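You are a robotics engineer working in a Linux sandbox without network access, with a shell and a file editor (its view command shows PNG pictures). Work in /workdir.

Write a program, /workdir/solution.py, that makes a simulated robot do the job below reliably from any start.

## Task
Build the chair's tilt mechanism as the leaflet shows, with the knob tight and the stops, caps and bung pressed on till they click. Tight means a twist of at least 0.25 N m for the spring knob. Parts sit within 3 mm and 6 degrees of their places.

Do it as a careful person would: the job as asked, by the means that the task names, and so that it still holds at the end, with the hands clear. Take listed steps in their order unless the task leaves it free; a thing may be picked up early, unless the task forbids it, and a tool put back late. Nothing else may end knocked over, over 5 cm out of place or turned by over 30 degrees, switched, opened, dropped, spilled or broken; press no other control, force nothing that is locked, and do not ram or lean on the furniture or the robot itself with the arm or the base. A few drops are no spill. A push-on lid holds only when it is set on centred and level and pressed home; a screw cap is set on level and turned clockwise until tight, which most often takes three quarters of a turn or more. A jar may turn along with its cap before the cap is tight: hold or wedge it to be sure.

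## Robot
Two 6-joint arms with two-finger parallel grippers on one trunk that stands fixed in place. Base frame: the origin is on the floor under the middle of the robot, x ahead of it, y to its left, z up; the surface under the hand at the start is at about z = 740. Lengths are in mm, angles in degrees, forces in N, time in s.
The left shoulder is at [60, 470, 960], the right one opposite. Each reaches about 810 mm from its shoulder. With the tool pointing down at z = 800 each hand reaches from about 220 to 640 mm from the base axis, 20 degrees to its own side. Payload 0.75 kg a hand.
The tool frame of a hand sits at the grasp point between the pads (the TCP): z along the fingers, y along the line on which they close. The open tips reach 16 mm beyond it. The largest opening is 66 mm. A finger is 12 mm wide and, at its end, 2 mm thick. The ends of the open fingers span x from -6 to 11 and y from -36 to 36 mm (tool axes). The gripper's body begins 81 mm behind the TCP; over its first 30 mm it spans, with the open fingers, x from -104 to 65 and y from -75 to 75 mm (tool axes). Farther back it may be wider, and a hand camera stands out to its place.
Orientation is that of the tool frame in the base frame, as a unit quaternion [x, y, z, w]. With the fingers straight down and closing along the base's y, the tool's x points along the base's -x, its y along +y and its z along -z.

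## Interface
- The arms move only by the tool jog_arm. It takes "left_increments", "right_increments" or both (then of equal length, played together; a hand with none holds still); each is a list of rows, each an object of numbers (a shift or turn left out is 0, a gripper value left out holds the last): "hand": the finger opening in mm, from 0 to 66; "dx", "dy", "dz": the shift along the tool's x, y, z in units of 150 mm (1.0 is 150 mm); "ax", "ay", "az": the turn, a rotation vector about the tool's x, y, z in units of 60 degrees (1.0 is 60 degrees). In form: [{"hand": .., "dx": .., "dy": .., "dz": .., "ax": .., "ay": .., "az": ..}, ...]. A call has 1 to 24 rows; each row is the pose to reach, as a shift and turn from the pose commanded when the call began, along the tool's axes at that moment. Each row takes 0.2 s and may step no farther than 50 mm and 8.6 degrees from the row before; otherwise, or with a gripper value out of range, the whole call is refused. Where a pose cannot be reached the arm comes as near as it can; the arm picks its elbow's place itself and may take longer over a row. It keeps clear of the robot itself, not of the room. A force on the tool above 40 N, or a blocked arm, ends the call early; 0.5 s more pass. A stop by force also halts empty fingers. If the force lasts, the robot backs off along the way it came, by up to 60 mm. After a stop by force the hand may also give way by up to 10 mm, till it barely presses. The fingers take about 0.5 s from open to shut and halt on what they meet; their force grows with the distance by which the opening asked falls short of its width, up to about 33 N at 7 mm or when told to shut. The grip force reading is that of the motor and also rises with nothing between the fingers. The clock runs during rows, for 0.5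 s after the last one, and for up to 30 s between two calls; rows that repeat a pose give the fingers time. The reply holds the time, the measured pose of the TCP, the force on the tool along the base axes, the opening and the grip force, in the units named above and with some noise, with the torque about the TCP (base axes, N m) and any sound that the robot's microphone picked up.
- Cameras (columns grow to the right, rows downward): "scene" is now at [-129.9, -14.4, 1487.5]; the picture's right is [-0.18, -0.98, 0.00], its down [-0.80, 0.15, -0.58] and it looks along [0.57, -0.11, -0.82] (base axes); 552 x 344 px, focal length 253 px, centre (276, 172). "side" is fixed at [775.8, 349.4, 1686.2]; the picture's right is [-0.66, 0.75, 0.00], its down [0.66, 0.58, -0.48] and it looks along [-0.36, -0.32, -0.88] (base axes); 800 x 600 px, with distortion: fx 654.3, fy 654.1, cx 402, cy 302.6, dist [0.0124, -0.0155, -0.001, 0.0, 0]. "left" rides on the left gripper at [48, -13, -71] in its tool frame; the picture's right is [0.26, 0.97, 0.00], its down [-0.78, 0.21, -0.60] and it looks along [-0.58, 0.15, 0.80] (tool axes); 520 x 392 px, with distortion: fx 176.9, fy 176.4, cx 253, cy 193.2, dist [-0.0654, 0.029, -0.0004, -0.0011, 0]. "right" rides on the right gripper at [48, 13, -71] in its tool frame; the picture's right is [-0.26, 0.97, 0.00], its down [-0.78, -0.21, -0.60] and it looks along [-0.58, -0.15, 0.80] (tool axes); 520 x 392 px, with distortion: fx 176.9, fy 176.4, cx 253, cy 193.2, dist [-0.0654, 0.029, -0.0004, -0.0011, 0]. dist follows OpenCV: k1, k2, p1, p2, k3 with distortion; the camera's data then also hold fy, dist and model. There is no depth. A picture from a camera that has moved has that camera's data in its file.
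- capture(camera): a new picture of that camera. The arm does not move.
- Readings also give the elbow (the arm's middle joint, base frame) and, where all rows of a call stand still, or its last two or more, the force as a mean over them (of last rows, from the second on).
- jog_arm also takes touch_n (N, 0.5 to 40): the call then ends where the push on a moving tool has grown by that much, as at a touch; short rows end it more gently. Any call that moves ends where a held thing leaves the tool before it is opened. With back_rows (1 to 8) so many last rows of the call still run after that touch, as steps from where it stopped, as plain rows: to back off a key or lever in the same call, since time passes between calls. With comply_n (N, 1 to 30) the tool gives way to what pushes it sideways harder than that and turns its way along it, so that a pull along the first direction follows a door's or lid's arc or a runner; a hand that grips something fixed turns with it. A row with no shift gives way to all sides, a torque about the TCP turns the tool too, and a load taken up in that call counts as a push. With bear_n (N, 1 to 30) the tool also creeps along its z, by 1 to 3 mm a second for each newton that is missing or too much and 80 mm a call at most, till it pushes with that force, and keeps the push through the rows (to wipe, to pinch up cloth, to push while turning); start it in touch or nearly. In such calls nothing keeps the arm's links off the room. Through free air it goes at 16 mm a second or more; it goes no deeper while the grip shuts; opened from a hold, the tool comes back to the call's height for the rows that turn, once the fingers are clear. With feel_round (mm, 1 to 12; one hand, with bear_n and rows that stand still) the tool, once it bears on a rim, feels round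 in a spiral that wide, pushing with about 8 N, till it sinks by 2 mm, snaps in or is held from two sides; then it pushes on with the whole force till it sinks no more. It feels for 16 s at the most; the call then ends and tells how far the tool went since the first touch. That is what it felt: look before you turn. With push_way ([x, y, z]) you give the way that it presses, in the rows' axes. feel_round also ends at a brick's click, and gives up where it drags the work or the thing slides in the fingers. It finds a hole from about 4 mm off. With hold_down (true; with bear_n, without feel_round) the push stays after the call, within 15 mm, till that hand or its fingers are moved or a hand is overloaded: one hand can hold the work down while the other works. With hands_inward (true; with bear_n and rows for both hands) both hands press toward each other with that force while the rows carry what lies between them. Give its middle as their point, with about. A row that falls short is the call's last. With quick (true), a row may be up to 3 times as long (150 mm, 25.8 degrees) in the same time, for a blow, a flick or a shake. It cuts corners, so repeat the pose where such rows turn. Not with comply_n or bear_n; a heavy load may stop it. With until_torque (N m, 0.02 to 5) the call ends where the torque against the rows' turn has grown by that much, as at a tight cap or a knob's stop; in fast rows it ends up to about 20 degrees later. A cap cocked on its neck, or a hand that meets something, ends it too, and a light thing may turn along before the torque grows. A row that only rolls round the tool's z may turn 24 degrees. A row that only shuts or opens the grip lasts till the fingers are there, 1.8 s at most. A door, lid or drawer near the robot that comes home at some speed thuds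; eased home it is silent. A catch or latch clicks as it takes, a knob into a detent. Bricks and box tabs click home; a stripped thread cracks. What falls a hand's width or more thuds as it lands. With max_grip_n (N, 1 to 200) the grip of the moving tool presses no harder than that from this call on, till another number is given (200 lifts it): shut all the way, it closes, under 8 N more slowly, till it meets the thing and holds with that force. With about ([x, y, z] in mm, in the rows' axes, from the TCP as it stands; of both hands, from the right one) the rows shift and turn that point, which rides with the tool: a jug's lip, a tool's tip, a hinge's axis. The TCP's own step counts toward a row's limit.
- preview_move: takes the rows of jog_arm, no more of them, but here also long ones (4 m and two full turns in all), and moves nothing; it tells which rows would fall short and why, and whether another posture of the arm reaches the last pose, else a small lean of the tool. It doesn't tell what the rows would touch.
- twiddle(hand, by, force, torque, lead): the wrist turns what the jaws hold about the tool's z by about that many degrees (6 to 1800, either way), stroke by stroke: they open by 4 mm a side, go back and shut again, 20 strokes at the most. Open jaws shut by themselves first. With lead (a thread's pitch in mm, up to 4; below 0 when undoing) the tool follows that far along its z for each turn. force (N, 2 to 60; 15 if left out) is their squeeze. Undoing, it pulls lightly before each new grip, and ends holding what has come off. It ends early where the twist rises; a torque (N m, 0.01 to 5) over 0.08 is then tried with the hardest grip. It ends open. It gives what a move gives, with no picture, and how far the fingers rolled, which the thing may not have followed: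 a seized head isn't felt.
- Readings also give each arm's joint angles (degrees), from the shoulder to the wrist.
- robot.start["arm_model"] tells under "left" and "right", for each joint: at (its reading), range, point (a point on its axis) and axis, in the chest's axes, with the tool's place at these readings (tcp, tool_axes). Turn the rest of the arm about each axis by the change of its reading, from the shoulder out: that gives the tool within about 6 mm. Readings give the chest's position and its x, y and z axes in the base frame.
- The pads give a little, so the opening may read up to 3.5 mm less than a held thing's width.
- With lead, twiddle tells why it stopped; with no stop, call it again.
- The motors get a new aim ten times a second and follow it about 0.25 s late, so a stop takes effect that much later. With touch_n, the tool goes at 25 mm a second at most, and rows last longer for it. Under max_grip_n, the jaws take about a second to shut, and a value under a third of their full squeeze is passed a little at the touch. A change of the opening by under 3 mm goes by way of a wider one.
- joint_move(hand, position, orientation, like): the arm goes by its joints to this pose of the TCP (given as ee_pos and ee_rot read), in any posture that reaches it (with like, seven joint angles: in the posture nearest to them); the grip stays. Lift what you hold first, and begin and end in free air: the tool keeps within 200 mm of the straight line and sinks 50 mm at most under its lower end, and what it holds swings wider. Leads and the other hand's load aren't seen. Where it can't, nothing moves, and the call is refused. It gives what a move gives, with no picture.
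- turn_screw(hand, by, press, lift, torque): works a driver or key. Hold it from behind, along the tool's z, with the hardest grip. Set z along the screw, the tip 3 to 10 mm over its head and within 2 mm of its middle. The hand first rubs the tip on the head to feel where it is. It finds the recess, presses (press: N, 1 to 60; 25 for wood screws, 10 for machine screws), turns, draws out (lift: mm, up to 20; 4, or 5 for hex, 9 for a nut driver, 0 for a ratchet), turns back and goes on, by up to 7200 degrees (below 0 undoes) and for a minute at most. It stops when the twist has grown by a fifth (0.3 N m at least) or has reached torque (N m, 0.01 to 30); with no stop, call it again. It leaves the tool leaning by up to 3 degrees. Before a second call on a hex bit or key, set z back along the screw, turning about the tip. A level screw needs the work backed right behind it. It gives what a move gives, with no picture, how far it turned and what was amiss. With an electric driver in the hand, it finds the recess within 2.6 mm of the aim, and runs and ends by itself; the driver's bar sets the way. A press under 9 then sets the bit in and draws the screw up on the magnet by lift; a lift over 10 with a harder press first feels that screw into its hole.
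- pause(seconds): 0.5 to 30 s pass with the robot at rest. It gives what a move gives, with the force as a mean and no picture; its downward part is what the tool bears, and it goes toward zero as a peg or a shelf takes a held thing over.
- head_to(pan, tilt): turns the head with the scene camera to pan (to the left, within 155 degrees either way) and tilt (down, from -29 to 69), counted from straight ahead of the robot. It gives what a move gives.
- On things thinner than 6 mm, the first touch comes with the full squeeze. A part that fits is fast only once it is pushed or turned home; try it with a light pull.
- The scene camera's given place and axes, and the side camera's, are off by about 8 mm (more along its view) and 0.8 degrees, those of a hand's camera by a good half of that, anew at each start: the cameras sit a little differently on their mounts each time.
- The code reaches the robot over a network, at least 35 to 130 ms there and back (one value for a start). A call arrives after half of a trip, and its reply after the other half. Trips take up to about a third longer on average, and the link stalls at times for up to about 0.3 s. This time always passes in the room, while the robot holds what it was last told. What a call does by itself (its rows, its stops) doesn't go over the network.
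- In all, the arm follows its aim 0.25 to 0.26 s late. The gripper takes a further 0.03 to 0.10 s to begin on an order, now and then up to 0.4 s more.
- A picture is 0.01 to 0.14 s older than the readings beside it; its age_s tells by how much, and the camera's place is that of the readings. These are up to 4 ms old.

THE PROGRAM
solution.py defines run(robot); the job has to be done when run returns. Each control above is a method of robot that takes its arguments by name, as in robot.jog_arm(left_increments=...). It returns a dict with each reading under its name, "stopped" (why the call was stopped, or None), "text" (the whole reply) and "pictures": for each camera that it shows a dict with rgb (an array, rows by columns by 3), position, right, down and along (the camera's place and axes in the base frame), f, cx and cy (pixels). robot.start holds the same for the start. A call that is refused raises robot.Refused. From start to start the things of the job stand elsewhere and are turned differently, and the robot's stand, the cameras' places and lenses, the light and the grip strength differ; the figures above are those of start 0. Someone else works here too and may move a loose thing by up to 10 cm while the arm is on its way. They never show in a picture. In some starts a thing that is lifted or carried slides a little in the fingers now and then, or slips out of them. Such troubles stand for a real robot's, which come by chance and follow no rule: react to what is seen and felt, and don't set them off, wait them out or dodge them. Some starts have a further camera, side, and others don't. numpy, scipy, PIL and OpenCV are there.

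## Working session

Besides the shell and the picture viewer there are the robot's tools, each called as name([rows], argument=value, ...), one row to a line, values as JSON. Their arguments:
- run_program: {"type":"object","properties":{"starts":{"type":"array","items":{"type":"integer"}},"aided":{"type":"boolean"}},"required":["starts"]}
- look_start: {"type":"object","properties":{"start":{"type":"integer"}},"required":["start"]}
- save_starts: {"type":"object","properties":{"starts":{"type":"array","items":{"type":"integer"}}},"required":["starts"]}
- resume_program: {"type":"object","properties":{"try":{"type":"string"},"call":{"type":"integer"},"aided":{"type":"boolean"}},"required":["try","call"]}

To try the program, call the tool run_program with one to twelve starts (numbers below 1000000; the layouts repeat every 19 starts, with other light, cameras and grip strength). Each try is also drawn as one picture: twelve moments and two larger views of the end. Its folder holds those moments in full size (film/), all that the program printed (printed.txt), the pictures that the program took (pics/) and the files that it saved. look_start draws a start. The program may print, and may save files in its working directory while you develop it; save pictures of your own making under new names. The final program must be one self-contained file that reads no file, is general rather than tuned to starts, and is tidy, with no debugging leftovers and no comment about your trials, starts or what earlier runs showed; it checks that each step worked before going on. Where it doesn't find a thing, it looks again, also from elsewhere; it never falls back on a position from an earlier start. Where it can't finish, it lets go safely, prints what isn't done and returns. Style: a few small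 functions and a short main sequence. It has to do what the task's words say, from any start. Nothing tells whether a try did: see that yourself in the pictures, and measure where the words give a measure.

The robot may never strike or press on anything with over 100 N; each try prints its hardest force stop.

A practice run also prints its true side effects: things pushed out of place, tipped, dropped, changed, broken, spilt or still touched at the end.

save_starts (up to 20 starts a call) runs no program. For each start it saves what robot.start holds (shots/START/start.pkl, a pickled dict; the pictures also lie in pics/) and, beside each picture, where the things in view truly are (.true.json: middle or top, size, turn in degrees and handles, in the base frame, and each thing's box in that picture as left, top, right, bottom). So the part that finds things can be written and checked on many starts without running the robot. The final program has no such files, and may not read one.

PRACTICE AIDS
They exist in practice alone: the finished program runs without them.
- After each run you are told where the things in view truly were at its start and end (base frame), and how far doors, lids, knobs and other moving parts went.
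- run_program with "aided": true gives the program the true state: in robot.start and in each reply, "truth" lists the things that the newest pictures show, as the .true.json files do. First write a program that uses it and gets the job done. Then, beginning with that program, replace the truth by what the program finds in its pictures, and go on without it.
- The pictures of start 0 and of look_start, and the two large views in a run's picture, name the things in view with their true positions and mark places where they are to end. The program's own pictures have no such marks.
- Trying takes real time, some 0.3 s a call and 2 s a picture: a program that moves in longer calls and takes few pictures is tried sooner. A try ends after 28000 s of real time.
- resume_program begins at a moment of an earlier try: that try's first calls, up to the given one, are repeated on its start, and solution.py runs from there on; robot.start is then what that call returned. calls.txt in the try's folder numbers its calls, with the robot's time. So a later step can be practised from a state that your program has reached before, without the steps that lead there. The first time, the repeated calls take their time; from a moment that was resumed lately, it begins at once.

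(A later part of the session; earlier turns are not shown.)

```bash
cd /workdir; cat src/job.py
```

```text
from hands import *


def stand_under(name, place):
    low, high, up = corners(name).min(0), corners(name).max(0), np.argmax(place[2, :3])
    low[2] += 0.12 * high[2] * (high[2] > 100)
    low[up], high[up] = TRAY - HOMES[name], 0
    return [box(*zip(low, high), "wood")], place


def survey(bench):
    """Finds the plate, the trays and the parts."""
    bench.plate, views = calibrate(bench.robot, bench.arms)
    bench.table = Table(views)
    bench.loose, bench.stands = [], [peg for tray in bench.table.trays for peg in tray.pegs]
    for arm in bench.arms:
        arm.wall = 680 + arm.side * bench.table.middle
    for name in ("rocker", "lever", "pin", "seat", "washer", "bush", "pin cap", "lever cap", "knob", "spring", "bung", "stop"):
        count = sum(name == step[0] for step in STEPS)
        ways = (homes if name in HOMES else rests)(name, bench.table.trays)
        places = detect(name, views, ways, bench.table, bench.things(), count + 2)[:count]
        bench.loose += [Part(name, place, name in HOMES) for place in places] + [Part(name, None) for _ in range(count - len(places))]
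        bench.stands += [stand_under(name, place) for place in places if name in HOMES]
    bench.site = choose_site(bench)
    say('edge', bench.table.edge, 'site', bench.site[:2, 3], 'trays', [t.place[:2, 3] for t in bench.table.trays])


def inspect(bench, part, spot):
    """Looks from close by and from two sides whether the part is at the spot. Returns the pictures."""
    def poses(arm, turned, pitch, height):
        T = pose(spot, tool_axes(arm.outward(spot) + 180 + turned, pitch)) @ pose(-height / np.cos(np.radians(pitch)) * Z)
        return [T @ pose(aside * Y) for aside in (-55, 0, 55)]

    def cost(arm, turned, pitch, height):
        cost = sum(strain(arm, T) for T in poses(arm, turned, pitch, height)) + abs(turned) / 20 + abs(pitch + 20) / 10 + height / 15
        return cost if cost == np.inf else cost + sum(crowding(T, 66, bodies) for T in poses(arm, turned, pitch, height))

    bodies, trays, name = bench.obstacles(part), bench.table.trays, part.name
    large = np.ptp(corners(name), axis=0).max() > 100
    options = [(arm, *rest) for arm in bench.nearest(spot)
               for rest in grid((0, -45, 45), (-20, -30, -40, -5, 10), (125, 160) if large else (75, 115))]
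    best = min(options, key=lambda option: cost(*option) + option[0].distance(spot) / 100)
    if cost(*best) == np.inf:
        return []
    arm, (first, _, second) = best[0], poses(*best)
    clear_hands(bench, arm)
    arm.travel(first, 66)
    views = [arm.look()]
    arm.move(second)
    views.append(arm.look())
    score, place = identify(name, spot[:2], views, all_rests(name, trays), bench.table, bench.scenery(part), 54 if large else 15)
    say('inspect', name, arm.hand, best[1:], spot, round(score, 2), place is not None and (to_vector(place), part.kind.bore and bore_seen(name, place, views)))
    if place is not None: noted(arm, views[1], [(name, place)]) #dbg
    if score > 0.46:
        if part.kind.bore and bore_seen(name, place, views) < 0:
            place = place @ pose(2 * middle(name), turn(X, 180))
        part.place, part.sure = place, True
        verify(bench, part)
    return views


def look_round(bench, spot):
    """Pictures from above of the spot, or of the whole table if there is none."""
    views = []
    for arm in bench.arms if spot is None else bench.nearest(spot)[:1]:
        clear_hands(bench, arm)
        views += sweep(arm) + tour(arm, bench.plate[:3, 3]) if spot is None else tour(arm, spot)
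    if spot is None:
        bench.table = Table(views)
    return views


def locate(bench, part):
    """Makes sure of the part's pose; if it has gone, searches round about and then everywhere."""
    spot = None if part.place is None else part.middle()
    for stage in range(2 * (spot is None), 3):
        if part.sure:
            return
        views = inspect(bench, part, spot) if stage == 0 else look_round(bench, spot if stage == 1 else None)
        if part.sure or not views:
            continue
        ways = all_rests(part.name, bench.table.trays)
        for guess in detect(part.name, views, ways, bench.table, bench.things(part), 4 + stage)[:stage + 1]:
            if not part.sure:
                inspect(bench, part, apply(guess, middle(part.name)))
    if not part.sure:
        part.place = None
        raise Trouble("the %s is not to be found" % part.name)


def free_places(bench, part, attitude, arms):
    """A few level places for the part that are clear of everything, the handiest for these arms first; the last arm counts most."""
    table, points, found = bench.table, apply(attitude, skin(part.name)), []
    far = min(tray.place[0, 3] for tray in table.trays) + 120
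    spots = grid(np.arange(max(table.edge + 45, 290), far, 15), np.arange(-520, 521, 15), [0])
    costs = sum(np.maximum(np.abs(arm.distance(spots) - 440) - 50, 0) ** 2 / softness for arm, softness in zip(arms[::-1], (30, 90)))
    costs = costs + 0.15 * np.linalg.norm((spots - part.middle())[:, :2], axis=1) + np.maximum(table.edge + 110 - spots[:, 0], 0)
    bodies = bench.zone + bench.stands + bench.things(part)
    for spot in spots[np.argsort(costs)]:
        beyond = np.array([tray.outside(points + spot) for tray in table.trays])
        on_tray = beyond.max(1).min() < -15
        between = beyond.min() > 25 and table.trays[1].place[1, 3] < spot[1] < table.trays[0].place[1, 3]
        place = pose(spot + (TRAY if on_tray else TABLE) * Z)
        if (on_tray or between) and all(np.linalg.norm(place - other) > 50 for other in found):
            if all(clearance(apply(place, points), body, 28) >= 28 for body in bodies):
                found.append(place)
        if len(found) == 3:
            break
    return [place @ attitude for place in found]


def fitting_arms(bench, part, goal):
    """The arms that may fit the part, the likelier one first; a level part goes in from its own side."""
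    return bench.nearest(apply(goal, 500 * Z))[:1] if part.kind.support else bench.nearest(goal[:3, 3])


def best_fitting(bench, part, place, goal):
    """The best plan for fitting the part as it lies at this place, or None."""
    if not part.kind.support and place[2, 2] < 0.99:
        return None
    plans = [plan_fitting(arm, Part(part.name, place), goal, bench.obstacles(part)) for arm in fitting_arms(bench, part, goal)]
    say('plans', part.name, [plan and (plan.arm.hand, round(plan.cost, 1)) for plan in plans])
    return min(filter(None, plans), key=lambda plan: plan.cost, default=None)


def lay_out(bench, part, goal=None):
    """Moves the part to a free place, turned as far toward the way in which it is fitted as one grip allows."""
    name, arms, plans = part.name, bench.nearest(part.middle()), []
    next_arm = None if goal is None else fitting_arms(bench, part, goal)[0]
    level, side = part.kind.support is not None, (next_arm or arms[0]).side
    attitudes = [] if level else [resting(name, 0, -90)]
    attitudes += [resting(name, tilt, yaw * side) for tilt in part.kind.tilts if tilt % 180 for yaw in (-75, 75)]
    for rank, attitude in enumerate(attitudes):
        for arm in arms:
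            for rest in free_places(bench, part, attitude, (arm, next_arm or arm)):
                if any(plan.cost < 20 + 10 * rank for plan in plans):
                    break
                plan = plan_laying(arm, part, rest, bench.obstacles(part))
                say('   laying', rank, arm.hand, rest[:3, 3], plan and round(plan.cost, 1))
                if plan:
                    later = goal is not None and best_fitting(bench, part, rest, goal)
                    plan.cost += 10 * rank + (0 if goal is None else min(later.cost, 25) if later else 25)
                    plans.append(plan)
    if not plans:
        part.sure = False
        raise Trouble("the %s cannot be taken" % name)
    plan = min(plans, key=lambda plan: plan.cost)
    clear_hands(bench, plan.arm)
    take(bench, part, plan).set_down(plan.goal)


def put_aside(hold):
    """Sets the held part down on a free place, tilted as it is."""
    bench, arm, part, options = hold.bench, hold.arm, hold.part, []
    part.place = hold.place()
    for yaw in (0, 40, -40, 80, -80):
        R = turn(Z, yaw) @ part.place[:3, :3]
        attitude = pose((*(R @ -middle(part.name))[:2], -(corners(part.name) @ R[2]).min()), R)
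        for place in free_places(bench, part, attitude, (arm,)):
            for higher in (0, 4, 8, 16):
                T = pose(higher * Z) @ place @ inv(hold.held)
                cost = strain(arm, T) + strain(arm, pose(40 * Z) @ T) + crowding(T, hold.width + 10, bench.obstacles(part))
                options.append((cost + higher + abs(yaw) / 40, pose(higher * Z) @ place))
    if not options:
        raise Trouble("there is no room for the %s" % part.name)
    hold.set_down(min(options, key=lambda option: option[0])[1])


def recover(bench):
    """After a mishap, has the hand that carried a part put it aside, or note where it fell."""
    for hold in [arm.busy for arm in bench.arms if isinstance(arm.busy, Hold) and arm.busy.part in bench.loose]:
        hold.arm.jog([hold.arm.aim] * 3)
        say('recover', hold.part.name, hold.arm.gap, hold.place()[:3, 3])
        if hold.gripping():
            hold.withdraw()
            put_aside(hold)
        else:
            hold.part.place = pose((TRAY - hold.place()[2, 3]) * Z) @ hold.place()
            hold.let_go()


def corridors(plate):
    """The room that the hands need beside the plate for the pin and the lever."""
    return [([box(xs, np.add(y, (-25, 25)), (-20, 80), "")], plate) for xs, y in (((-130, 205), -10), ((-245, 130), -62))]


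def choose_site(bench):
    """Where the plate is best worked on: well on the table, within reach, and with room for the rods."""
    ends = grid((-75, 75), np.linspace(-110, 110, 9), [6])
    rods = np.vstack([grid(np.arange(60, 206, 5), (-28, -10, 8), [22]), grid(np.arange(-245, -60, 5), (-80, -62, -44), [25])])
    knob = next(part for part in bench.loose if part.name == "knob")
    turner = None if knob.place is None else bench.nearest(knob.middle())[0]

    def cost(site):
        stud = apply(site, STUD)
        gaps = [clearance(apply(site, ends), body) for body in bench.table.bodies]
        gaps.append(min([25] + [clearance(apply(site, rods), stand) for stand in bench.stands]))
        far = min(max(arm.distance(stud) - 535, 0) / 7 + 8 * (arm is not turner) for arm in bench.arms)
        return (far + max(max(bench.table.edge + 140, 360) - site[0, 3], 0) / 12
                + abs(site[1, 3] + 30) / 60 + np.sum(10 * np.exp(-np.array(gaps) / 6)))

    spots = grid(np.arange(max(bench.table.edge + 100, 345), 450, 10), np.arange(-130, 80, 10))
    return min((flat(x, y, -90, TABLE) for x, y in spots), key=cost)


def clear_way(bench, spots, turning):
    """Moves loose parts out of the plate's way over these spots, and out of the room that the work needs."""
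    outline = grid((-80, 80), (-115, 115), (-20, 8))
    ways = [np.vstack([apply(a, outline), apply(b, outline)]) for a, b in zip(spots, spots[1:])]
    bench.zone = [([Block(points, "")], np.eye(4)) for points in ways] + corridors(spots[-1]) * (len(bench.fitted) < 10)
    bench.zone += [([box((-95, 95), (-125, 125), (-20, 80), "")], spots[-1])] + [([Rod(152, -20, 8, "", PIVOT * Y)], T) for T in turning]

    def in_the_way(part):
        return part.place is not None and any(clearance(apply(part.place, skin(part.name)), body) < 3 for body in bench.zone)

    for part in bench.loose:
        if part.name not in HOMES and in_the_way(part):
            locate(bench, part)
            if in_the_way(part):
                lay_out(bench, part)


def drag(bench, shift):
    """Slides the plate by one of its cheeks or by the stud."""
    def tool(x, y, z, heading, pitch):
        return bench.plate @ pose((x, y, z), tool_axes(heading, pitch)) @ pose((-3.3, 0, -11))

    def cost(arm, *how):
        T = tool(*how)
        cost = sum(strain(arm, pose(at) @ T) for at in (0 * Z, 80 * Z, shift, shift + 80 * Z)) + abs(how[4]) / 10 + how[2] / 5
        return cost if cost == np.inf else cost + crowding(T, (15, 36), bench.obstacles())

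    grips = np.vstack([grid((-38.2, 38.2), [PIVOT[1]], (13, 22), (-90, 90), range(-40, 41, 10)),
                       grid([0], [STUD[1]], [60], range(0, 360, 30), range(-40, 1, 10))])
    options = [(arm, *how) for arm in bench.arms for how in grips]
    arm, *how = min(options, key=lambda option: cost(*option))
    say('drag', arm.hand, how, shift, round(cost(arm, *how), 1))
    if cost(arm, *how) == np.inf:
        raise Trouble("the plate is out of reach")
    clear_hands(bench, arm)
    before = bench.plate
    arm.travel(pose(80 * Z) @ tool(*how), 50)
    bench.relock(arm, arm.look())
    if np.linalg.norm(gap_between(before, bench.plate)) < 20:
        arm.move(pose(45 * Z) @ tool(*how), 36, 2)
        arm.move(tool(*how), within=1.5, step=10)
        arm.grip(0)
        held, end = inv(arm.true()) @ bench.plate, pose(shift + 2 * Z) @ arm.true()
        for _ in range(2):
            arm.move(end, step=10, trust=0.5)
        arm.relax()
        bench.plate = arm.true() @ held
        arm.grip(36)
        arm.retreat(80 * Z)
        bench.relock(arm, arm.look())


def spin(bench, by):
    """Turns the plate with the open fingers as a spanner between its cheeks."""
    def tool(heading, turned=0, z=0):
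        T = flat(*apply(bench.plate, PIVOT)[:2], heading_of(bench.plate[:, 0]) + turned, TABLE + 23 + z)
        return T @ pose(R=tool_axes(heading - 54 * np.sign(by), 0)) @ pose(-3.3 * X)

    def wrist(heading):
        q = arm.posture(tool(heading))
        return np.inf if q is None else max(abs(q[5]), abs(q[5] - by))

    arm = bench.nearest(apply(bench.plate, PIVOT))[0]
    by += 12 * np.sign(by)
    heading, before = min((90, 270), key=wrist), bench.plate
    say('spin', arm.hand, round(by), heading, wrist(heading))
    clear_hands(bench, arm)
    arm.travel(tool(heading, 0, 100), 36)
    bench.relock(arm, arm.look())
    if np.linalg.norm(gap_between(before, bench.plate)) < 20:
        arm.move(tool(heading, 0, 45), 12, 1.5)
        if not arm.move(tool(heading), within=3, step=10):
            arm.retreat(100 * Z)
            raise Trouble("the fingers did not get between the cheeks")
        arm.grip(66)
        by = np.clip(by, arm.q[5] - 165, arm.q[5] + 165)
        for turned in np.linspace(0, by, int(abs(by) / 45) + 2)[1:]:
            arm.move(tool(heading, turned), trust=0, step=10)
        by -= 14 * np.sign(by)
        arm.move(tool(heading, by), trust=0)
        arm.grip(12)
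        arm.retreat(100 * Z)
        bench.plate = bench.plate @ pose(PIVOT) @ flat(0, 0, by) @ pose(-PIVOT)
        bench.relock(arm, arm.look())


def place_plate(bench):
    """Slides the plate to its site and, while the rocker is not in, turns its stud away from the robot."""
    built = len(bench.fitted) > 3
    spots = np.array([bench.site[:3, 3] + more * Y for more in sorted(range(-120, 121, 10), key=abs)])
    room = np.min([tray.outside(spots) for tray in bench.table.trays], axis=0).clip(max=170)
    for _ in range(8):
        twist, pivot = wrapped(-90 - heading_of(bench.plate[:, 0])) * (not built), apply(bench.plate, PIVOT * Y)
        far = abs(twist) > 30
        shift = ((spots[room.argmax()] if far else apply(bench.site, PIVOT * Y)) - pivot) * (1, 1, 0)
        shift *= np.linalg.norm(shift) > (45 if built else 20 if far else 12)
        there = pose(shift) @ bench.plate
        turned = there @ pose(PIVOT) @ flat(0, 0, twist) @ pose(-PIVOT)
        say('plate at', bench.plate[:2, 3], round(twist))
        if not shift.any() and abs(twist) < 7:
            return
        clear_way(bench, [bench.plate, there, turned, bench.site], [there] * int(far))
        if shift.any():
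            drag(bench, shift)
        else:
            spin(bench, twist)
    raise Trouble("the plate does not come to its site")


def make_ready(bench, part, seat):
    """A plan for fitting the part, which is first laid out more handily if need be."""
    for last in (False, False, True, True):
        locate(bench, part)
        plan = best_fitting(bench, part, part.place, bench.plate @ seat)
        if plan and (last or plan.cost < 20):
            return plan
        lay_out(bench, part, bench.plate @ seat)
    raise Trouble("the %s cannot be brought to its place" % part.name)


def steady(bench, part, plan):
    """Has the other hand hold the plate down, hold the last part home, or keep away, as this part needs."""
    arm, other, support = plan.arm, bench.other(plan.arm), part.kind.support
    if support is None:
        return clear_hands(bench, arm)
    if arm.busy:
        arm.busy.let_go()
    if support == "brace" and not isinstance(other.busy, Brace):
        clear_hands(bench, other)
        near = (inv(bench.plate) @ plan.goal)[1, 3] < -30
        spots = [(-62 * other.side, y, 4) for y in ((-35, -88) if near else (18, 25, 40))]
        Brace(bench, other, spots, [(hand_model(50), plan.goal @ plan.grasp), (MODELS[part.name], plan.goal)])
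    if support == "back":
        if other.busy is not bench.last:
            clear_hands(bench, other)
            bench.last.resume()
        bench.last.urge(0.5, 3, bench.last.offset()[:2])


def push_home(hold):
    """Puts the part in and presses it home; a rod is taken anew half way."""
    kind = hold.kind
    hold.enter(kind.entry, kind.aim)
    if kind.stage:
        hold.slide(kind.stage[0])
        hold.shift_grip(kind.stage[1] * Z)
        hold.sight()
    hold.slide(-3)


def make_click(hold):
    """Presses the part, which has been let go, till it has clicked and stays on."""
    bench, back = hold.bench, hold.bench.other(hold.arm).busy
    for _ in range(3):
        hold.press()
        if isinstance(back, Hold):
            back.drive(-3, 3)
            back.arm.relax()
        seated = hold.sits()
        say('   sounds', bench.sounds)
        if hold.clicked() or not seated:
            break
    return seated


def start_thread(hold):
    """Sets the knob on the stud and turns it till the thread draws it in."""
    arm, entry = hold.arm, hold.kind.entry
    for aside in ((0, 0), (2, 0), (-1, 2), (-1, -2)):
        hold.line_up(entry + 4, aside)
        before = hold.drive(entry - 5, hold.kind.force, 0)[-1, 2]
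        arm.roll(290, 20)
        hold.note('rolled')
        arm.push(3 * Z, arm.q)
        hold.note('pulled')
        arm.relax()
        if hold.offset()[2] < max(before, entry - 1) - 2:
            return
        arm.retreat(10 * Z)
        arm.roll(-290, 20)
        hold.sight()
    raise Trouble("the knob's thread does not take")


def tighten(hold):
    """Turns the knob stroke by stroke till it has twice withstood more twist than is asked for; tells whether it did."""
    bench, arm, knob, stops = hold.bench, hold.arm, hold.bench.fitted[-1], 0
    if not arm.busy:
        clear_hands(bench, arm)
        arm.travel(hold.tool(50), 64)
    for _ in range(16):
        arm.grip(64)
        arm.roll(-150 - arm.q[5], 22)
        bench.relock(arm, arm.look())
        arm.land(pose(apply(bench.plate @ knob.place, 31 * Z), frame(-bench.plate[:3, 2], arm.true()[:3, 0])), -Z)
        arm.grip(0)
        before = arm.q[5]
        free = arm.roll(295, 12.4, until_torque=0.4)
        knob.place[2, 3] = max(knob.place[2, 3] - (arm.q[5] - before) / 360 * 1.25, hold.seat[2, 3])
        say('stroke', round(arm.q[5] - before), free, arm.gap, round(knob.place[2, 3], 1), arm.reply[arm.hand + '_ft_torque'][2])
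        stops = 0 if free else stops + 1
        tight = stops > 1 and arm.q[5] - before < 60 and knob.place[2, 3] < hold.seat[2, 3] + 5
        if tight or not hold.gripping():
            break
    hold.let_go()
    return tight


def fit_part(bench):
    """Brings the leaflet's next part to its seat; the hand still holds it."""
    name, seat = STEPS[len(bench.fitted)]
    recover(bench)
    if len(bench.fitted) < 11 and KINDS[name].support != "back":
        place_plate(bench)
    clear_way(bench, [bench.plate], [])
    side = apply(bench.plate @ seat, 300 * Z)
    part = min((p for p in bench.loose if p.name == name), key=lambda p: np.inf if p.place is None else np.linalg.norm(p.middle() - side))
    plan = make_ready(bench, part, seat)
    seat = inv(bench.plate) @ plan.goal
    if name == "knob":
        seat = seat @ flat(0, 0, plan.arm.posture(plan.goal @ plan.grasp)[5] + 140)
    steady(bench, part, plan)
    hold = take(bench, part, plan)
    hold.offer(seat)
    (start_thread if name == "knob" else push_home)(hold)
    bench.loose.remove(part)
    bench.fitted.append(Part(name, seat @ pose(hold.offset()[2] * (name == "knob") * Z)))
    bench.last = hold


def secure(bench):
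    """Tightens or clicks the part just fitted and sees that it stays, unless the next step needs it held."""
    hold, following = bench.last, STEPS[len(bench.fitted):]
    if following and KINDS[following[0][0]].support == "back":
        return
    if hold.part.name == "knob":
        if not tighten(hold) and (hold.sits() or not strayed(bench)):
            raise Trouble("the knob does not get tight")
        return
    if hold.arm.busy:
        hold.let_go()
    if (not hold.sits() or (hold.kind.clicks and not make_click(hold))) and strayed(bench):
        return
    if hold.kind.clicks and not hold.clicked():
        bench.doubts.append("the %s was not heard to click" % hold.part.name)


def strayed(bench):
    """The last part is not seen in its seat: tells whether it lies anywhere else, so that it has to be fitted anew."""
    fitted = bench.fitted.pop()
    part = Part(fitted.name, bench.plate @ fitted.place)
    say('NOT SEATED')
    try:
        locate(bench, part)
    except Trouble:
        bench.doubts.append("the %s does not show well in its seat, nor anywhere else" % part.name)
    away = part.sure and np.linalg.norm(part.middle() - apply(bench.plate @ fitted.place, middle(part.name))) > 8
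    if away:
        bench.loose.append(part)
    else:
        bench.fitted.append(fitted)
    return away


def attempt(action, bench, tries=4):
    """Carries out an action, and again if it goes wrong."""
    for left in range(tries)[::-1]:
        try:
            say('=====', len(bench.fitted) - (action is secure) - (action is survey), action.__name__, '#%d' % bench.robot.n)
            return action(bench)
        except (Trouble, bench.robot.Refused) as trouble:
            print("Trouble:", trouble)
            say('TROUBLE', trouble, '#%d' % bench.robot.n)
            if not left:
                raise Trouble(trouble)
        finally: #dbg
            checkpoint(bench.robot, dict(bench=bench, action=action.__name__))


def leave(bench):
    """Puts down whatever is carried and takes both hands away."""
    for action in (recover, lambda bench: clear_hands(bench, bench.arms[0]), lambda bench: clear_hands(bench, bench.arms[1])):
        try:
            action(bench)
        except (Trouble, bench.robot.Refused) as trouble:
            print("Trouble on leaving:", trouble)


def build(bench):
    if bench.site is None:
        attempt(survey, bench)
    for _ in range(len(STEPS) + 4):
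        if len(bench.fitted) < len(STEPS):
            attempt(fit_part, bench)
            attempt(secure, bench)
            verify(bench, bench.fitted[-1])


def run(robot):
    bench = Bench(robot)
    try:
        build(bench)
    except Trouble as trouble:
        bench.doubts.append(str(trouble))
    leave(bench)
    undone = bench.doubts + ["the %s is not fitted" % name for name, _ in STEPS[len(bench.fitted):]]
    print("Not done: " + "; ".join(undone) if undone else "The mechanism is built.")
```

```bash
cd /workdir; cat src/hands.py src/plan.py
```

```text
from plan import *

SLIDES = np.array([to_pose(v) for v in grid(np.arange(-9, 9.1, 1.5), [0], np.arange(-9, 9.1, 1.5), [0], np.arange(-20, 21, 4), [0])])


class Bench:
    """The arms, and what is known of the things on the table. Fitted parts have their places in the plate's frame."""

    def __init__(self, robot):
        self.robot, self.sounds = robot, []
        self.arms = [Arm(robot, hand, self.sounds) for hand in ("left", "right")]
        self.plate = self.table = self.site = self.last = None
        self.loose, self.fitted, self.stands, self.zone, self.doubts = [], [], [], [], []

    def work(self):
        return [(MODELS["plate"], self.plate)] + [(MODELS[p.name], self.plate @ p.place) for p in self.fitted]

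    def things(self, but=None):
        return self.work() + [(MODELS[p.name], p.place) for p in self.loose if p is not but and p.place is not None]

    def scenery(self, but=None):
        return self.table.bodies + self.things(but)

    def obstacles(self, but=None):
        stands = [s for s in self.stands if but is None or but.place is None or clearance(but.middle()[None], s) > 12]
        return [GROUND] + stands + self.scenery(but)

    def other(self, arm):
        return self.arms[arm is self.arms[0]]

    def nearest(self, point):
        """The arms, the one nearer to the point first."""
        return sorted(self.arms, key=lambda arm: arm.distance(point))

    def relock(self, arm, view, held=()):
        """Finds the plate anew in a picture, near where it was or else farther off."""
        other, C, found = self.other(arm), inv(view.place), []
        fixed = view.seen([*held, (hand_model(other.gap), other.true())])
        level = flat(*self.plate[:2, 3], heading_of(self.plate[:, 0]), TABLE)

        def others(T):
            return fixed + [(MODELS[p.name], T @ p.place) for p in self.fitted]

        for doubt, step, twist in ((6, 3, 3), (32, 4, 20), (110, 6, 28)):
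            steps = np.arange(-doubt, doubt + 0.1, step)
            moves = C @ level @ np.array([flat(*g) for g in grid(steps, steps, np.linspace(-twist, twist, 5 if twist < 5 else 15))])
            T = moves[np.argmax(scan(view, (MODELS["plate"], C @ level), others(C @ level), moves, step, 2 * step))]
            x, _, ((good, count),) = fit([(view, MODELS["plate"], lambda x: T @ to_pose(x), lambda x: others(T @ to_pose(x)))],
                                         (6, 6, 1.5, 0.6, 0.6, 3), (12, 8, 5, 3, 2, 2)[doubt < 10:])
            found.append((good / (count + 10), view.place @ T @ to_pose(x)))
            say('   plate', to_vector(inv(level) @ found[-1][1]), good, count)
            if found[-1][0] > 0.66:
                break
        share, plate = max(found, key=lambda f: f[0] - 0.1 * (f is not found[0]))
        if share < 0.4:
            raise Trouble("the plate is not to be seen")
        self.plate = plate


def noted(arm, view, items): #dbg
    C = inv(view.place) #dbg
    arm.robot.notes.append((arm.robot.n - 1, arm.hand, arm.mount, view.gap, [(n, C @ T) for n, T in items])) #dbg


class Brace:
    """Shut fingers that hold the plate down."""

    def __init__(self, bench, arm, spots, keep_off):
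        bodies, self.arm = bench.obstacles() + keep_off, arm

        def cost(spot, heading, pitch):
            T = fingertip_pose(apply(bench.plate, spot), heading, pitch)
            cost = strain(arm, T) + strain(arm, pose(70 * Z) @ T) + abs(pitch) / 10
            return cost if cost == np.inf else cost + crowding(pose(5 * Z) @ T, 10, bodies)

        least, spot, heading, pitch = min((cost(s, h, p), s, h, p) for s in spots for h in range(0, 360, 30) for p in range(-30, 45, 15))
        say('brace', arm.hand, round(least, 1), spot, heading, pitch)
        if least == np.inf:
            raise Trouble("the plate cannot be held down")
        arm.travel(fingertip_pose(apply(bench.plate, spot) + 70 * Z, heading, pitch), 0)
        bench.relock(arm, arm.look())
        T, arm.busy = fingertip_pose(apply(bench.plate, spot), heading, pitch), self
        arm.move(pose(10 * Z) @ T, within=2.5)
        arm.move(pose(-1.5 * Z) @ T, trust=0, step=4)
        arm.push(-16 * Z, arm.q, (3.3, 0, 16), steps=5)

    def let_go(self):
        self.arm.relax()
        self.arm.busy = None
        self.arm.retreat(50 * Z)


class Hold:
    """A part in a hand, and the seat on the plate that it is brought to."""

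    def __init__(self, bench, arm, part):
        self.bench, self.arm, self.part, self.kind = bench, arm, part, part.kind
        self.spot, self.lead, self.seat = part.kind.spot, 0 * Z, None

    def close(self, place):
        """Shuts the fingers on the part, which they draw to their middle."""
        held = inv(self.arm.true()) @ place
        spot = apply(held, self.spot) * (1, 0, 1)
        self.held = self.taken = pose(spot, frame(held[:3, 2] * (1, 0, 1), held[:3, 0])) @ pose(-self.spot)
        self.arm.grip(0)
        self.arm.jog([self.arm.aim] * 2)
        self.width, self.arm.busy = self.arm.gap, self

    def gripping(self):
        return 0.5 * self.kind.width < self.arm.gap < self.width + 5

    def levered(self):
        """Whether a part that is held beside its axis has caught on something and prises the fingers apart."""
        return self.spot[:2].any() and self.arm.gap > self.width + 0.5

    def clicked(self):
        return self.kind.clicks and self.bench.sounds[-1:] == ["snap"]

    def let_go(self):
        self.arm.relax()
        self.arm.grip(min(max(self.width, self.kind.width) + 12, 66))
        self.arm.busy = None
        self.arm.retreat(-45 * self.arm.true()[:3, 2])

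    def place(self):
        return self.arm.true() @ self.held

    def goal(self):
        return self.bench.plate @ self.seat

    def offset(self):
        """How far the part's leading point is from where it belongs, along the axes of the seat."""
        return apply(inv(self.goal()) @ self.place(), self.lead) - self.lead

    def tool(self, out, aside=(0, 0)):
        """The tool pose that has the part so far out of its seat."""
        return self.goal() @ pose((*aside, out)) @ inv(self.held)

    def sight(self):
        """Looks again at the plate and at the part in the fingers."""
        arm, bench, name = self.arm, self.bench, self.part.name
        view, tool = arm.look(), arm.true()
        if not self.gripping():
            raise Trouble("the %s has slipped out" % name)
        bench.relock(arm, view, [(MODELS[name], self.place())])
        about, work = pose(apply(tool @ self.taken, self.spot), tool[:3, :3]), bench.work()
        place = adjust(name, tool @ self.taken, [view], work, (1.2, 0.5, 1.2, 0.5, 1.0, 0.5), about)[0]
        say('   held', *adjust.last, likeness(name, place, [view], work))
        if likeness(name, place, [view], work)[0] < 0.3:
            moves = about @ SLIDES @ inv(about)
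            slid = moves[np.argmax(likeness(name, tool @ self.taken, [view], work, moves))] @ tool @ self.taken
            slid = adjust(name, slid, [view], work, (1.2, 0.5, 1.2, 0.5, 2.0, 0.5), about)[0]
            say('SLID?', to_vector(inv(about) @ slid @ inv(tool @ self.taken) @ about), likeness(name, slid, [view], work))
            if likeness(name, slid, [view], work)[0] > 0.6:
                place, self.taken = slid, inv(tool) @ slid
        self.held = inv(tool) @ place
        verify(bench, self)
        noted(arm, view, [(name, place), ('plate', bench.plate)] + [(p.name, bench.plate @ p.place) for p in bench.fitted])

    def note(self, label): #dbg
        say('    ', label, self.offset(), [l[:60] for l in extra(self.arm.reply)], '#%d' % self.arm.robot.n) #dbg

    def offer(self, seat):
        """Brings the part before its seat, looking first from above and then from close by."""
        self.seat, out = seat, self.kind.entry + 12
        self.bench.sounds.clear()
        above = pose(max(848 - apply(self.goal() @ pose(out * Z), corners(self.part.name))[:, 2].min(), 0) * Z)
        self.arm.travel(above @ self.tool(out))
        self.sight()
        if above[2, 3] > 20 and not self.kind.support:
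            self.arm.move(above @ self.tool(out), within=3)
        self.arm.move(self.tool(out))
        self.line_up(out - 6, (0, 0))
        self.sight()

    def line_up(self, out, aside):
        first = [self.arm.reach(self.tool(out + 2, self.offset()[:2]))]
        self.arm.land(self.tool(out, aside), -self.goal()[:3, 2], apply(self.held, self.lead), first)
        self.note('L')

    def urge(self, step, force, aside, sway=(0, 0)):
        """Aims a step farther in from where the part is, and adds a push along the way in."""
        axes = self.goal()[:3, :3]
        q = self.arm.reach(self.tool(self.offset()[2] - step, np.add(aside, sway)))
        self.arm.push(-force * axes[:, 2], q, apply(self.held, self.lead), axes @ (*sway, -step))
        self.note('u%d' % force)
        return self.offset()

    def drive(self, to, limit, least=2):
        """Pushes the part in to a depth; where it sticks, pushes harder and wiggles. Returns its track.

        Without a least force it only feels its way and yields to the sides; else it keeps its line.
        """
        track, force, step, stuck = [self.offset()], least, 2.5, 0
        line, give = track[0][:2], -0.4 if least else 0.5
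        while track[-1][2] > to and force <= limit and not self.clicked() and not self.levered():
            last = track[-1]
            sway = 1.2 * (stuck > 2) * turn(Z, 120 * stuck)[:2, 0]
            at = self.urge(min(step, max(last[2] - to + 0.5, 1.5)), force, line + give * (last[:2] - line), sway)
            if at[2] > 6:
                self.bench.sounds.clear()
            line = line + 0.3 * (at[:2] - line) * (force > 0 == least)
            if last[2] - at[2] > max(0.6 * step, 1.2):
                force, step, stuck = max(force - 2, least), min(1.5 * step + 1, 8 if least else 2.5), 0
            elif last[2] - at[2] > 0.6:
                force, step, stuck = max(force, 2), 1.5, 0
            else:
                force, step, stuck = force + (0.7 if 1 < stuck < 6 else 2), 1, stuck + 1
            track.append(at)
        return np.array(track)

    def enter(self, edge, centre=(0, 0)):
        """Tries the likeliest spots round the centre till the part is past a rim that it meets so far out."""
        steps, ends, drift = grid(*[np.arange(-6, 6.1, 0.3)] * 2), [], np.zeros(2)
        ray = unit(self.goal()[:3, 3] + edge * self.goal()[:3, 2] - (self.arm.true() @ self.arm.mount)[:3, 3]) @ self.goal()[:3, :2]
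        doubt = (1.15 + np.linalg.norm(self.lead[:2]) / 100) ** 2 * np.eye(2) + 1.6 ** 2 * np.outer(ray, ray)
        spots, past = steps + centre, max(edge - 4.5 - np.linalg.norm(self.spot[:2]) / 22, 3.5)
        for _ in range(16):
            chance = np.exp(-0.5 * (steps @ np.linalg.inv(doubt) * steps).sum(1))
            for end in ends:
                sunk = end[-1, 2] < max(e[-1, 2] for e in ends) - 0.8 and not self.spot[:2].any()
                near = np.exp(-np.linalg.norm(spots[:, None] - end[-1 if sunk else 0:, :2], axis=2).min(1) ** 4)
                chance *= 1 + (2 if sunk else -0.85) * near
            goal = spots[np.argmax(cv2.GaussianBlur(chance.reshape(41, 41), (0, 0), 2.5))]
            self.line_up(edge + 2.5, goal - drift)
            track = self.drive(past, 5 if self.spot[:2].any() else 6.5, 0)
            if self.levered():
                track = track[:1 + np.argmax(track[:, 2] < edge - 2)]
                track[:, 2] = np.maximum(track[:, 2], edge)
            if self.clicked() or (track[-1, 2] <= past and np.linalg.norm(track[-1, :2] - centre) < 6):
                self.lead = self.spot
                return
            ends.append(track[track[:, 2] < track[-1, 2] + 1])
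            drift += 0.4 * np.clip(ends[-1][0, :2] - goal, -2, 2)
        raise Trouble("the %s does not go in" % self.part.name)

    def slide(self, to):
        """Pushes the part on to a depth; where it is held up well short of that, searches for the way past."""
        for _ in range(4):
            track = self.drive(to, self.kind.force)
            caught = self.levered()
            self.arm.relax()
            self.sight()
            self.note('seen')
            if self.clicked() or (self.offset()[2] < max(to, 0) + 5 and not caught):
                return
            self.enter(track[-2:][0, 2] if caught else self.offset()[2], track[0, :2] / 2)
        raise Trouble("the %s does not go home" % self.part.name)

    def press(self):
        """Presses on the end of the part with the shut fingertips till it clicks."""
        tool, end, forces = self.tool(0), corners(self.part.name)[:, 2].max() * Z, (2, 5, 9, 13, 17, 21)
        tip = 3.3 - 5 * np.clip(3 * tool[:3, 0] @ self.goal()[:3, 2], -1, 1), 0, 16
        finger = Hold(self.bench, self.arm, self.part)
        finger.seat, finger.spot, finger.lead = self.seat, end, end
        finger.held = pose(tip) @ inv(pose(apply(self.goal(), end), tool[:3, :3])) @ self.goal()
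        self.arm.move(finger.tool(12), 0)
        finger.line_up(5, (0, 0))
        before = self.clicked()
        for force in forces[:3] if before else forces:
            finger.urge(np.clip(finger.offset()[2], 1, 4), force, (0, 0))
            if self.clicked() and not before:
                break
        self.arm.relax()
        self.arm.move(finger.tool(12))
        self.arm.move(finger.tool(12) @ pose(-35 * Z), 50)

    def shift_grip(self, spot):
        """Lets the rod lie in its hole and takes it again farther back."""
        self.arm.relax()
        self.arm.grip(34)
        place = self.place()
        self.arm.move(pose(place[:3, :3] @ (spot - self.spot)) @ self.arm.true(), within=1.2, step=10)
        self.spot = self.lead = spot
        self.close(place)

    def resume(self):
        """Takes hold of the fitted part again."""
        self.arm.travel(self.tool(0) @ pose(-60 * Z), self.width + 14)
        self.bench.relock(self.arm, self.arm.look())
        self.arm.move(self.tool(0) @ pose(-12 * Z), within=2)
        self.arm.move(self.tool(0), within=1.5, step=5)
        self.close(self.goal())
        self.drive(-3, 4)

    def sits(self):
        """Looks whether the part that was let go is in its seat."""
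        name, view = self.part.name, self.arm.look()
        self.bench.relock(self.arm, view)
        work = [body for body in self.bench.work() if not np.allclose(body[1], self.goal())]
        place = adjust(name, self.goal(), [view], work, (1.5, 1.5, 2, 0.5, 0.5, 0.5), self.goal())[0]
        miss = (inv(self.goal()) @ place)[:3, 3]
        say('   seated', *adjust.last, likeness(name, place, [view], work))
        noted(self.arm, view, [(name, place), ('plate', self.bench.plate)] + [(p.name, self.bench.plate @ p.place) for p in self.bench.fitted[:-1]])
        return np.linalg.norm(miss[:2]) < 3 and miss[2] < 4 and likeness(name, place, [view], work)[0] > 0.15

    def withdraw(self):
        """Draws the part out of the work, if it is in it."""
        if self.seat is not None and np.linalg.norm(self.offset()[:2]) < 12:
            self.arm.relax()
            self.arm.retreat(max(self.kind.entry + 10 - self.offset()[2], 1) * self.goal()[:3, 2])
        self.seat = None

    def set_down(self, place):
        """Lowers the part till it rests, and lets go."""
        T = place @ inv(self.held)
        self.arm.travel(pose(40 * Z) @ T)
        self.arm.move(pose(8 * Z) @ T, within=2.5, step=12)
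        self.arm.move(pose(-2.5 * Z) @ T, trust=0, step=3)
        self.part.place = self.place()
        self.let_go()


def take(bench, part, plan):
    """Looks at the part twice on the way in, grips it and lifts it."""
    arm, name, kind, bodies = plan.arm, part.name, part.kind, bench.scenery(part)
    say('take', name, arm.hand, round(plan.cost, 1), part.middle(), to_vector(plan.grasp))
    opening, sway, part.sure = min(kind.width + 12, 66), 1 if abs(part.place[2, 2]) > 0.99 or name in HOMES else 4, False
    lookouts = [part.place @ plan.grasp @ pose((0, aside, -60)) for aside in (35, -35, 0)]
    costs = [strain(arm, T) + crowding(T, 66, bench.obstacles()) for T in lookouts[:2]] + [8]
    arm.travel(lookouts[np.argmin(costs)], 66)
    views, moves = [arm.look()], shifts(18)
    place = moves[np.argmax(likeness(name, part.place, views, bodies, moves, 2))] @ part.place
    score, place = judge(name, place, views, bodies, (4, 4, 1.5, sway, sway, 4), (6, 4, 3, 2))
    say('   first', apply(place, middle(name)) - part.middle(), *adjust.last, round(score, 2))
    noted(arm, views[-1], [(name, place)])
    if score < 0.42:
        raise Trouble("the %s is not where it was" % name)
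    arm.move(place @ plan.grasp @ pose(-30 * Z), opening, 2)
    views.append(arm.look())
    part.place = adjust(name, place, views, bodies, (4, 4, 3, sway, sway, 4))[0]
    say('   second', *adjust.last, likeness(name, part.place, views, bodies))
    noted(arm, views[-1], [(name, part.place)])
    verify(bench, part)
    hold, T = Hold(bench, arm, part), part.place @ plan.grasp
    arm.move(T @ pose(-10 * Z), within=2)
    for higher in (0, 2, 4):
        arm.move(pose(higher * Z) @ T, within=1.5, step=5)
        hold.close(part.place)
        say('   grasp', to_vector(inv(T) @ arm.true()), arm.gap)
        if arm.gap < kind.width + 2:
            break
        arm.grip(opening)
    if abs(arm.gap - kind.width) > 3.5:
        hold.let_go()
        raise Trouble("the %s was not gripped well" % name)
    arm.retreat(35 * Z)
    return hold


def clear_hands(bench, arm):
    """Has both hands let go of the work, and sends the other one out of this one's way."""
    for each in bench.arms:
        if each.busy:
            each.busy.let_go()
    bench.other(arm).park()
from find import *

GROUND = ([box((0, 1200), (-900, 900), (TABLE - 30, TABLE), "")], np.eye(4))


class Part:
    """A part with its pose, if it was found; sure tells whether that pose can be gone by."""

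    def __init__(self, name, place, sure=False):
        self.name, self.kind, self.place, self.sure = name, KINDS[name], place, sure

    def middle(self):
        return apply(self.place, middle(self.name))


class Plan:
    """An arm, its grasp in the part's frame, and the pose that it brings the part to."""

    def __init__(self, cost, arm, grasp, goal):
        self.cost, self.arm, self.grasp, self.goal = cost, arm, grasp, goal


def grasp(name, spin, lean, short=0):
    """The tool's pose in the part's frame. The knob is held on the wrist's axis, the others between the tips."""
    kind = KINDS[name]
    return pose(kind.spot, tool_axes(spin, lean)) @ pose((0 if name == "knob" else -3.3, 0, kind.beyond - 16 - short))


def strain(arm, T):
    """How awkward a pose is for the arm; infinite if it is out of reach."""
    q = arm.posture(T)
    if q is None:
        return np.inf
    beyond = 30 - q[4], abs(q[3]) - 70, abs(q[5]) - 150, 50 - q[2], q[1] - 56, 30 - arm.leeway(T)
    return np.sum(np.maximum(beyond, 0) / (12, 30, 12, 10, 2, 3))


def crowding(T, openings, bodies):
    """How near the hand comes to the bodies; infinite if it meets one."""
    points = apply(T, hand_shell(openings))
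    gaps = np.array([clearance(points, body) for body in bodies])
    return np.inf if gaps.min() < -0.5 else np.sum(6 * np.exp(-gaps / 3.5))


def ways_to_hold(arm, name, place, opening, bodies, clear_of, leans):
    """For each (spin, lean) with which the arm can hold the part there and get clear: its cost, and how short it must be."""
    kind, ways = KINDS[name], {}
    bodies = [b for b in bodies if clearance(apply(place, kind.spot)[None], b, 190) < 190]
    first = 0 if kind.spins or abs(place[2, 2]) > 0.999 else heading_of(place[2])
    for spin in (0, 180) if kind.spins else first + np.arange(0, 360, 15):
        for lean in leans:
            T = place @ grasp(name, spin, lean)
            cost = 8 * abs(T[2, 1]) + strain(arm, T) if T[2, 2] < -0.55 and abs(T[2, 1]) < 0.55 else np.inf
            cost += strain(arm, clear_of(T)) if cost < np.inf else 0
            for short in np.arange(0, kind.beyond, 2) if cost < np.inf else ():
                crowd = crowding(T @ pose(-short * Z), (kind.width, opening), bodies)
                if crowd < np.inf:
                    ways[spin, lean] = cost + crowd + short, short
                    break
    return ways


def pairings(arm, part, goal, rise, bodies, leans, slack):
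    """All ways to take the part and have it at the goal, where it may be askew by the slack."""
    kind = part.kind
    puts = ways_to_hold(arm, part.name, goal, kind.width + 8, bodies, lambda T: pose(rise) @ T, leans)
    picks = ways_to_hold(arm, part.name, part.place, min(kind.width + 12, 66), bodies, lambda T: T @ pose(-60 * Z),
                         {wrapped(lean + more) for _, lean in puts for more in range(-slack, slack + 1, 5)})
    return [(a + b + abs(wrapped(lean - lean2)) / 8, spin, lean, max(short, short2), spin2, lean2)
            for (spin, lean), (a, short) in picks.items() for (spin2, lean2), (b, short2) in puts.items()
            if abs(wrapped(lean - lean2)) <= slack and (not kind.spins or (spin2 - spin) % 360 in kind.spins)]


def plan_fitting(arm, part, goal, bodies):
    """The best way to take the part and fit it with this arm, or None."""
    kind = part.kind
    out = kind.stage[0] if kind.stage else 0
    ways = pairings(arm, part, goal @ pose(out * Z), (kind.entry + 12 - out) * goal[:3, 2], bodies, set(kind.leans), 0)
    if not ways:
        return None
    cost, spin, lean, short, spin2, _ = min((way[0] + abs(way[2] - kind.leans[0]) / 12, *way[1:]) for way in ways)
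    return Plan(cost, arm, grasp(part.name, spin, lean, short), goal @ flat(0, 0, spin2 - spin))


def plan_laying(arm, part, rest, bodies):
    """The best way to take the part and let it come to this rest, or None."""
    ways = pairings(arm, part, rest, 45 * Z, bodies, range(-180, 180, 10), 20)
    if not ways:
        return None
    cost, spin, lean, short, spin2, lean2 = min(ways)
    G, points = grasp(part.name, spin, lean, short), corners(part.name)
    goal = rest @ grasp(part.name, spin2, lean2, short) @ inv(G)
    return Plan(cost, arm, G, pose((apply(rest, points)[:, 2].min() - apply(goal, points)[:, 2].min()) * Z) @ goal)


def fingertip_pose(point, heading, pitch):
    return pose(point, tool_axes(heading, pitch)) @ pose((-3.3, 0, -16))
```

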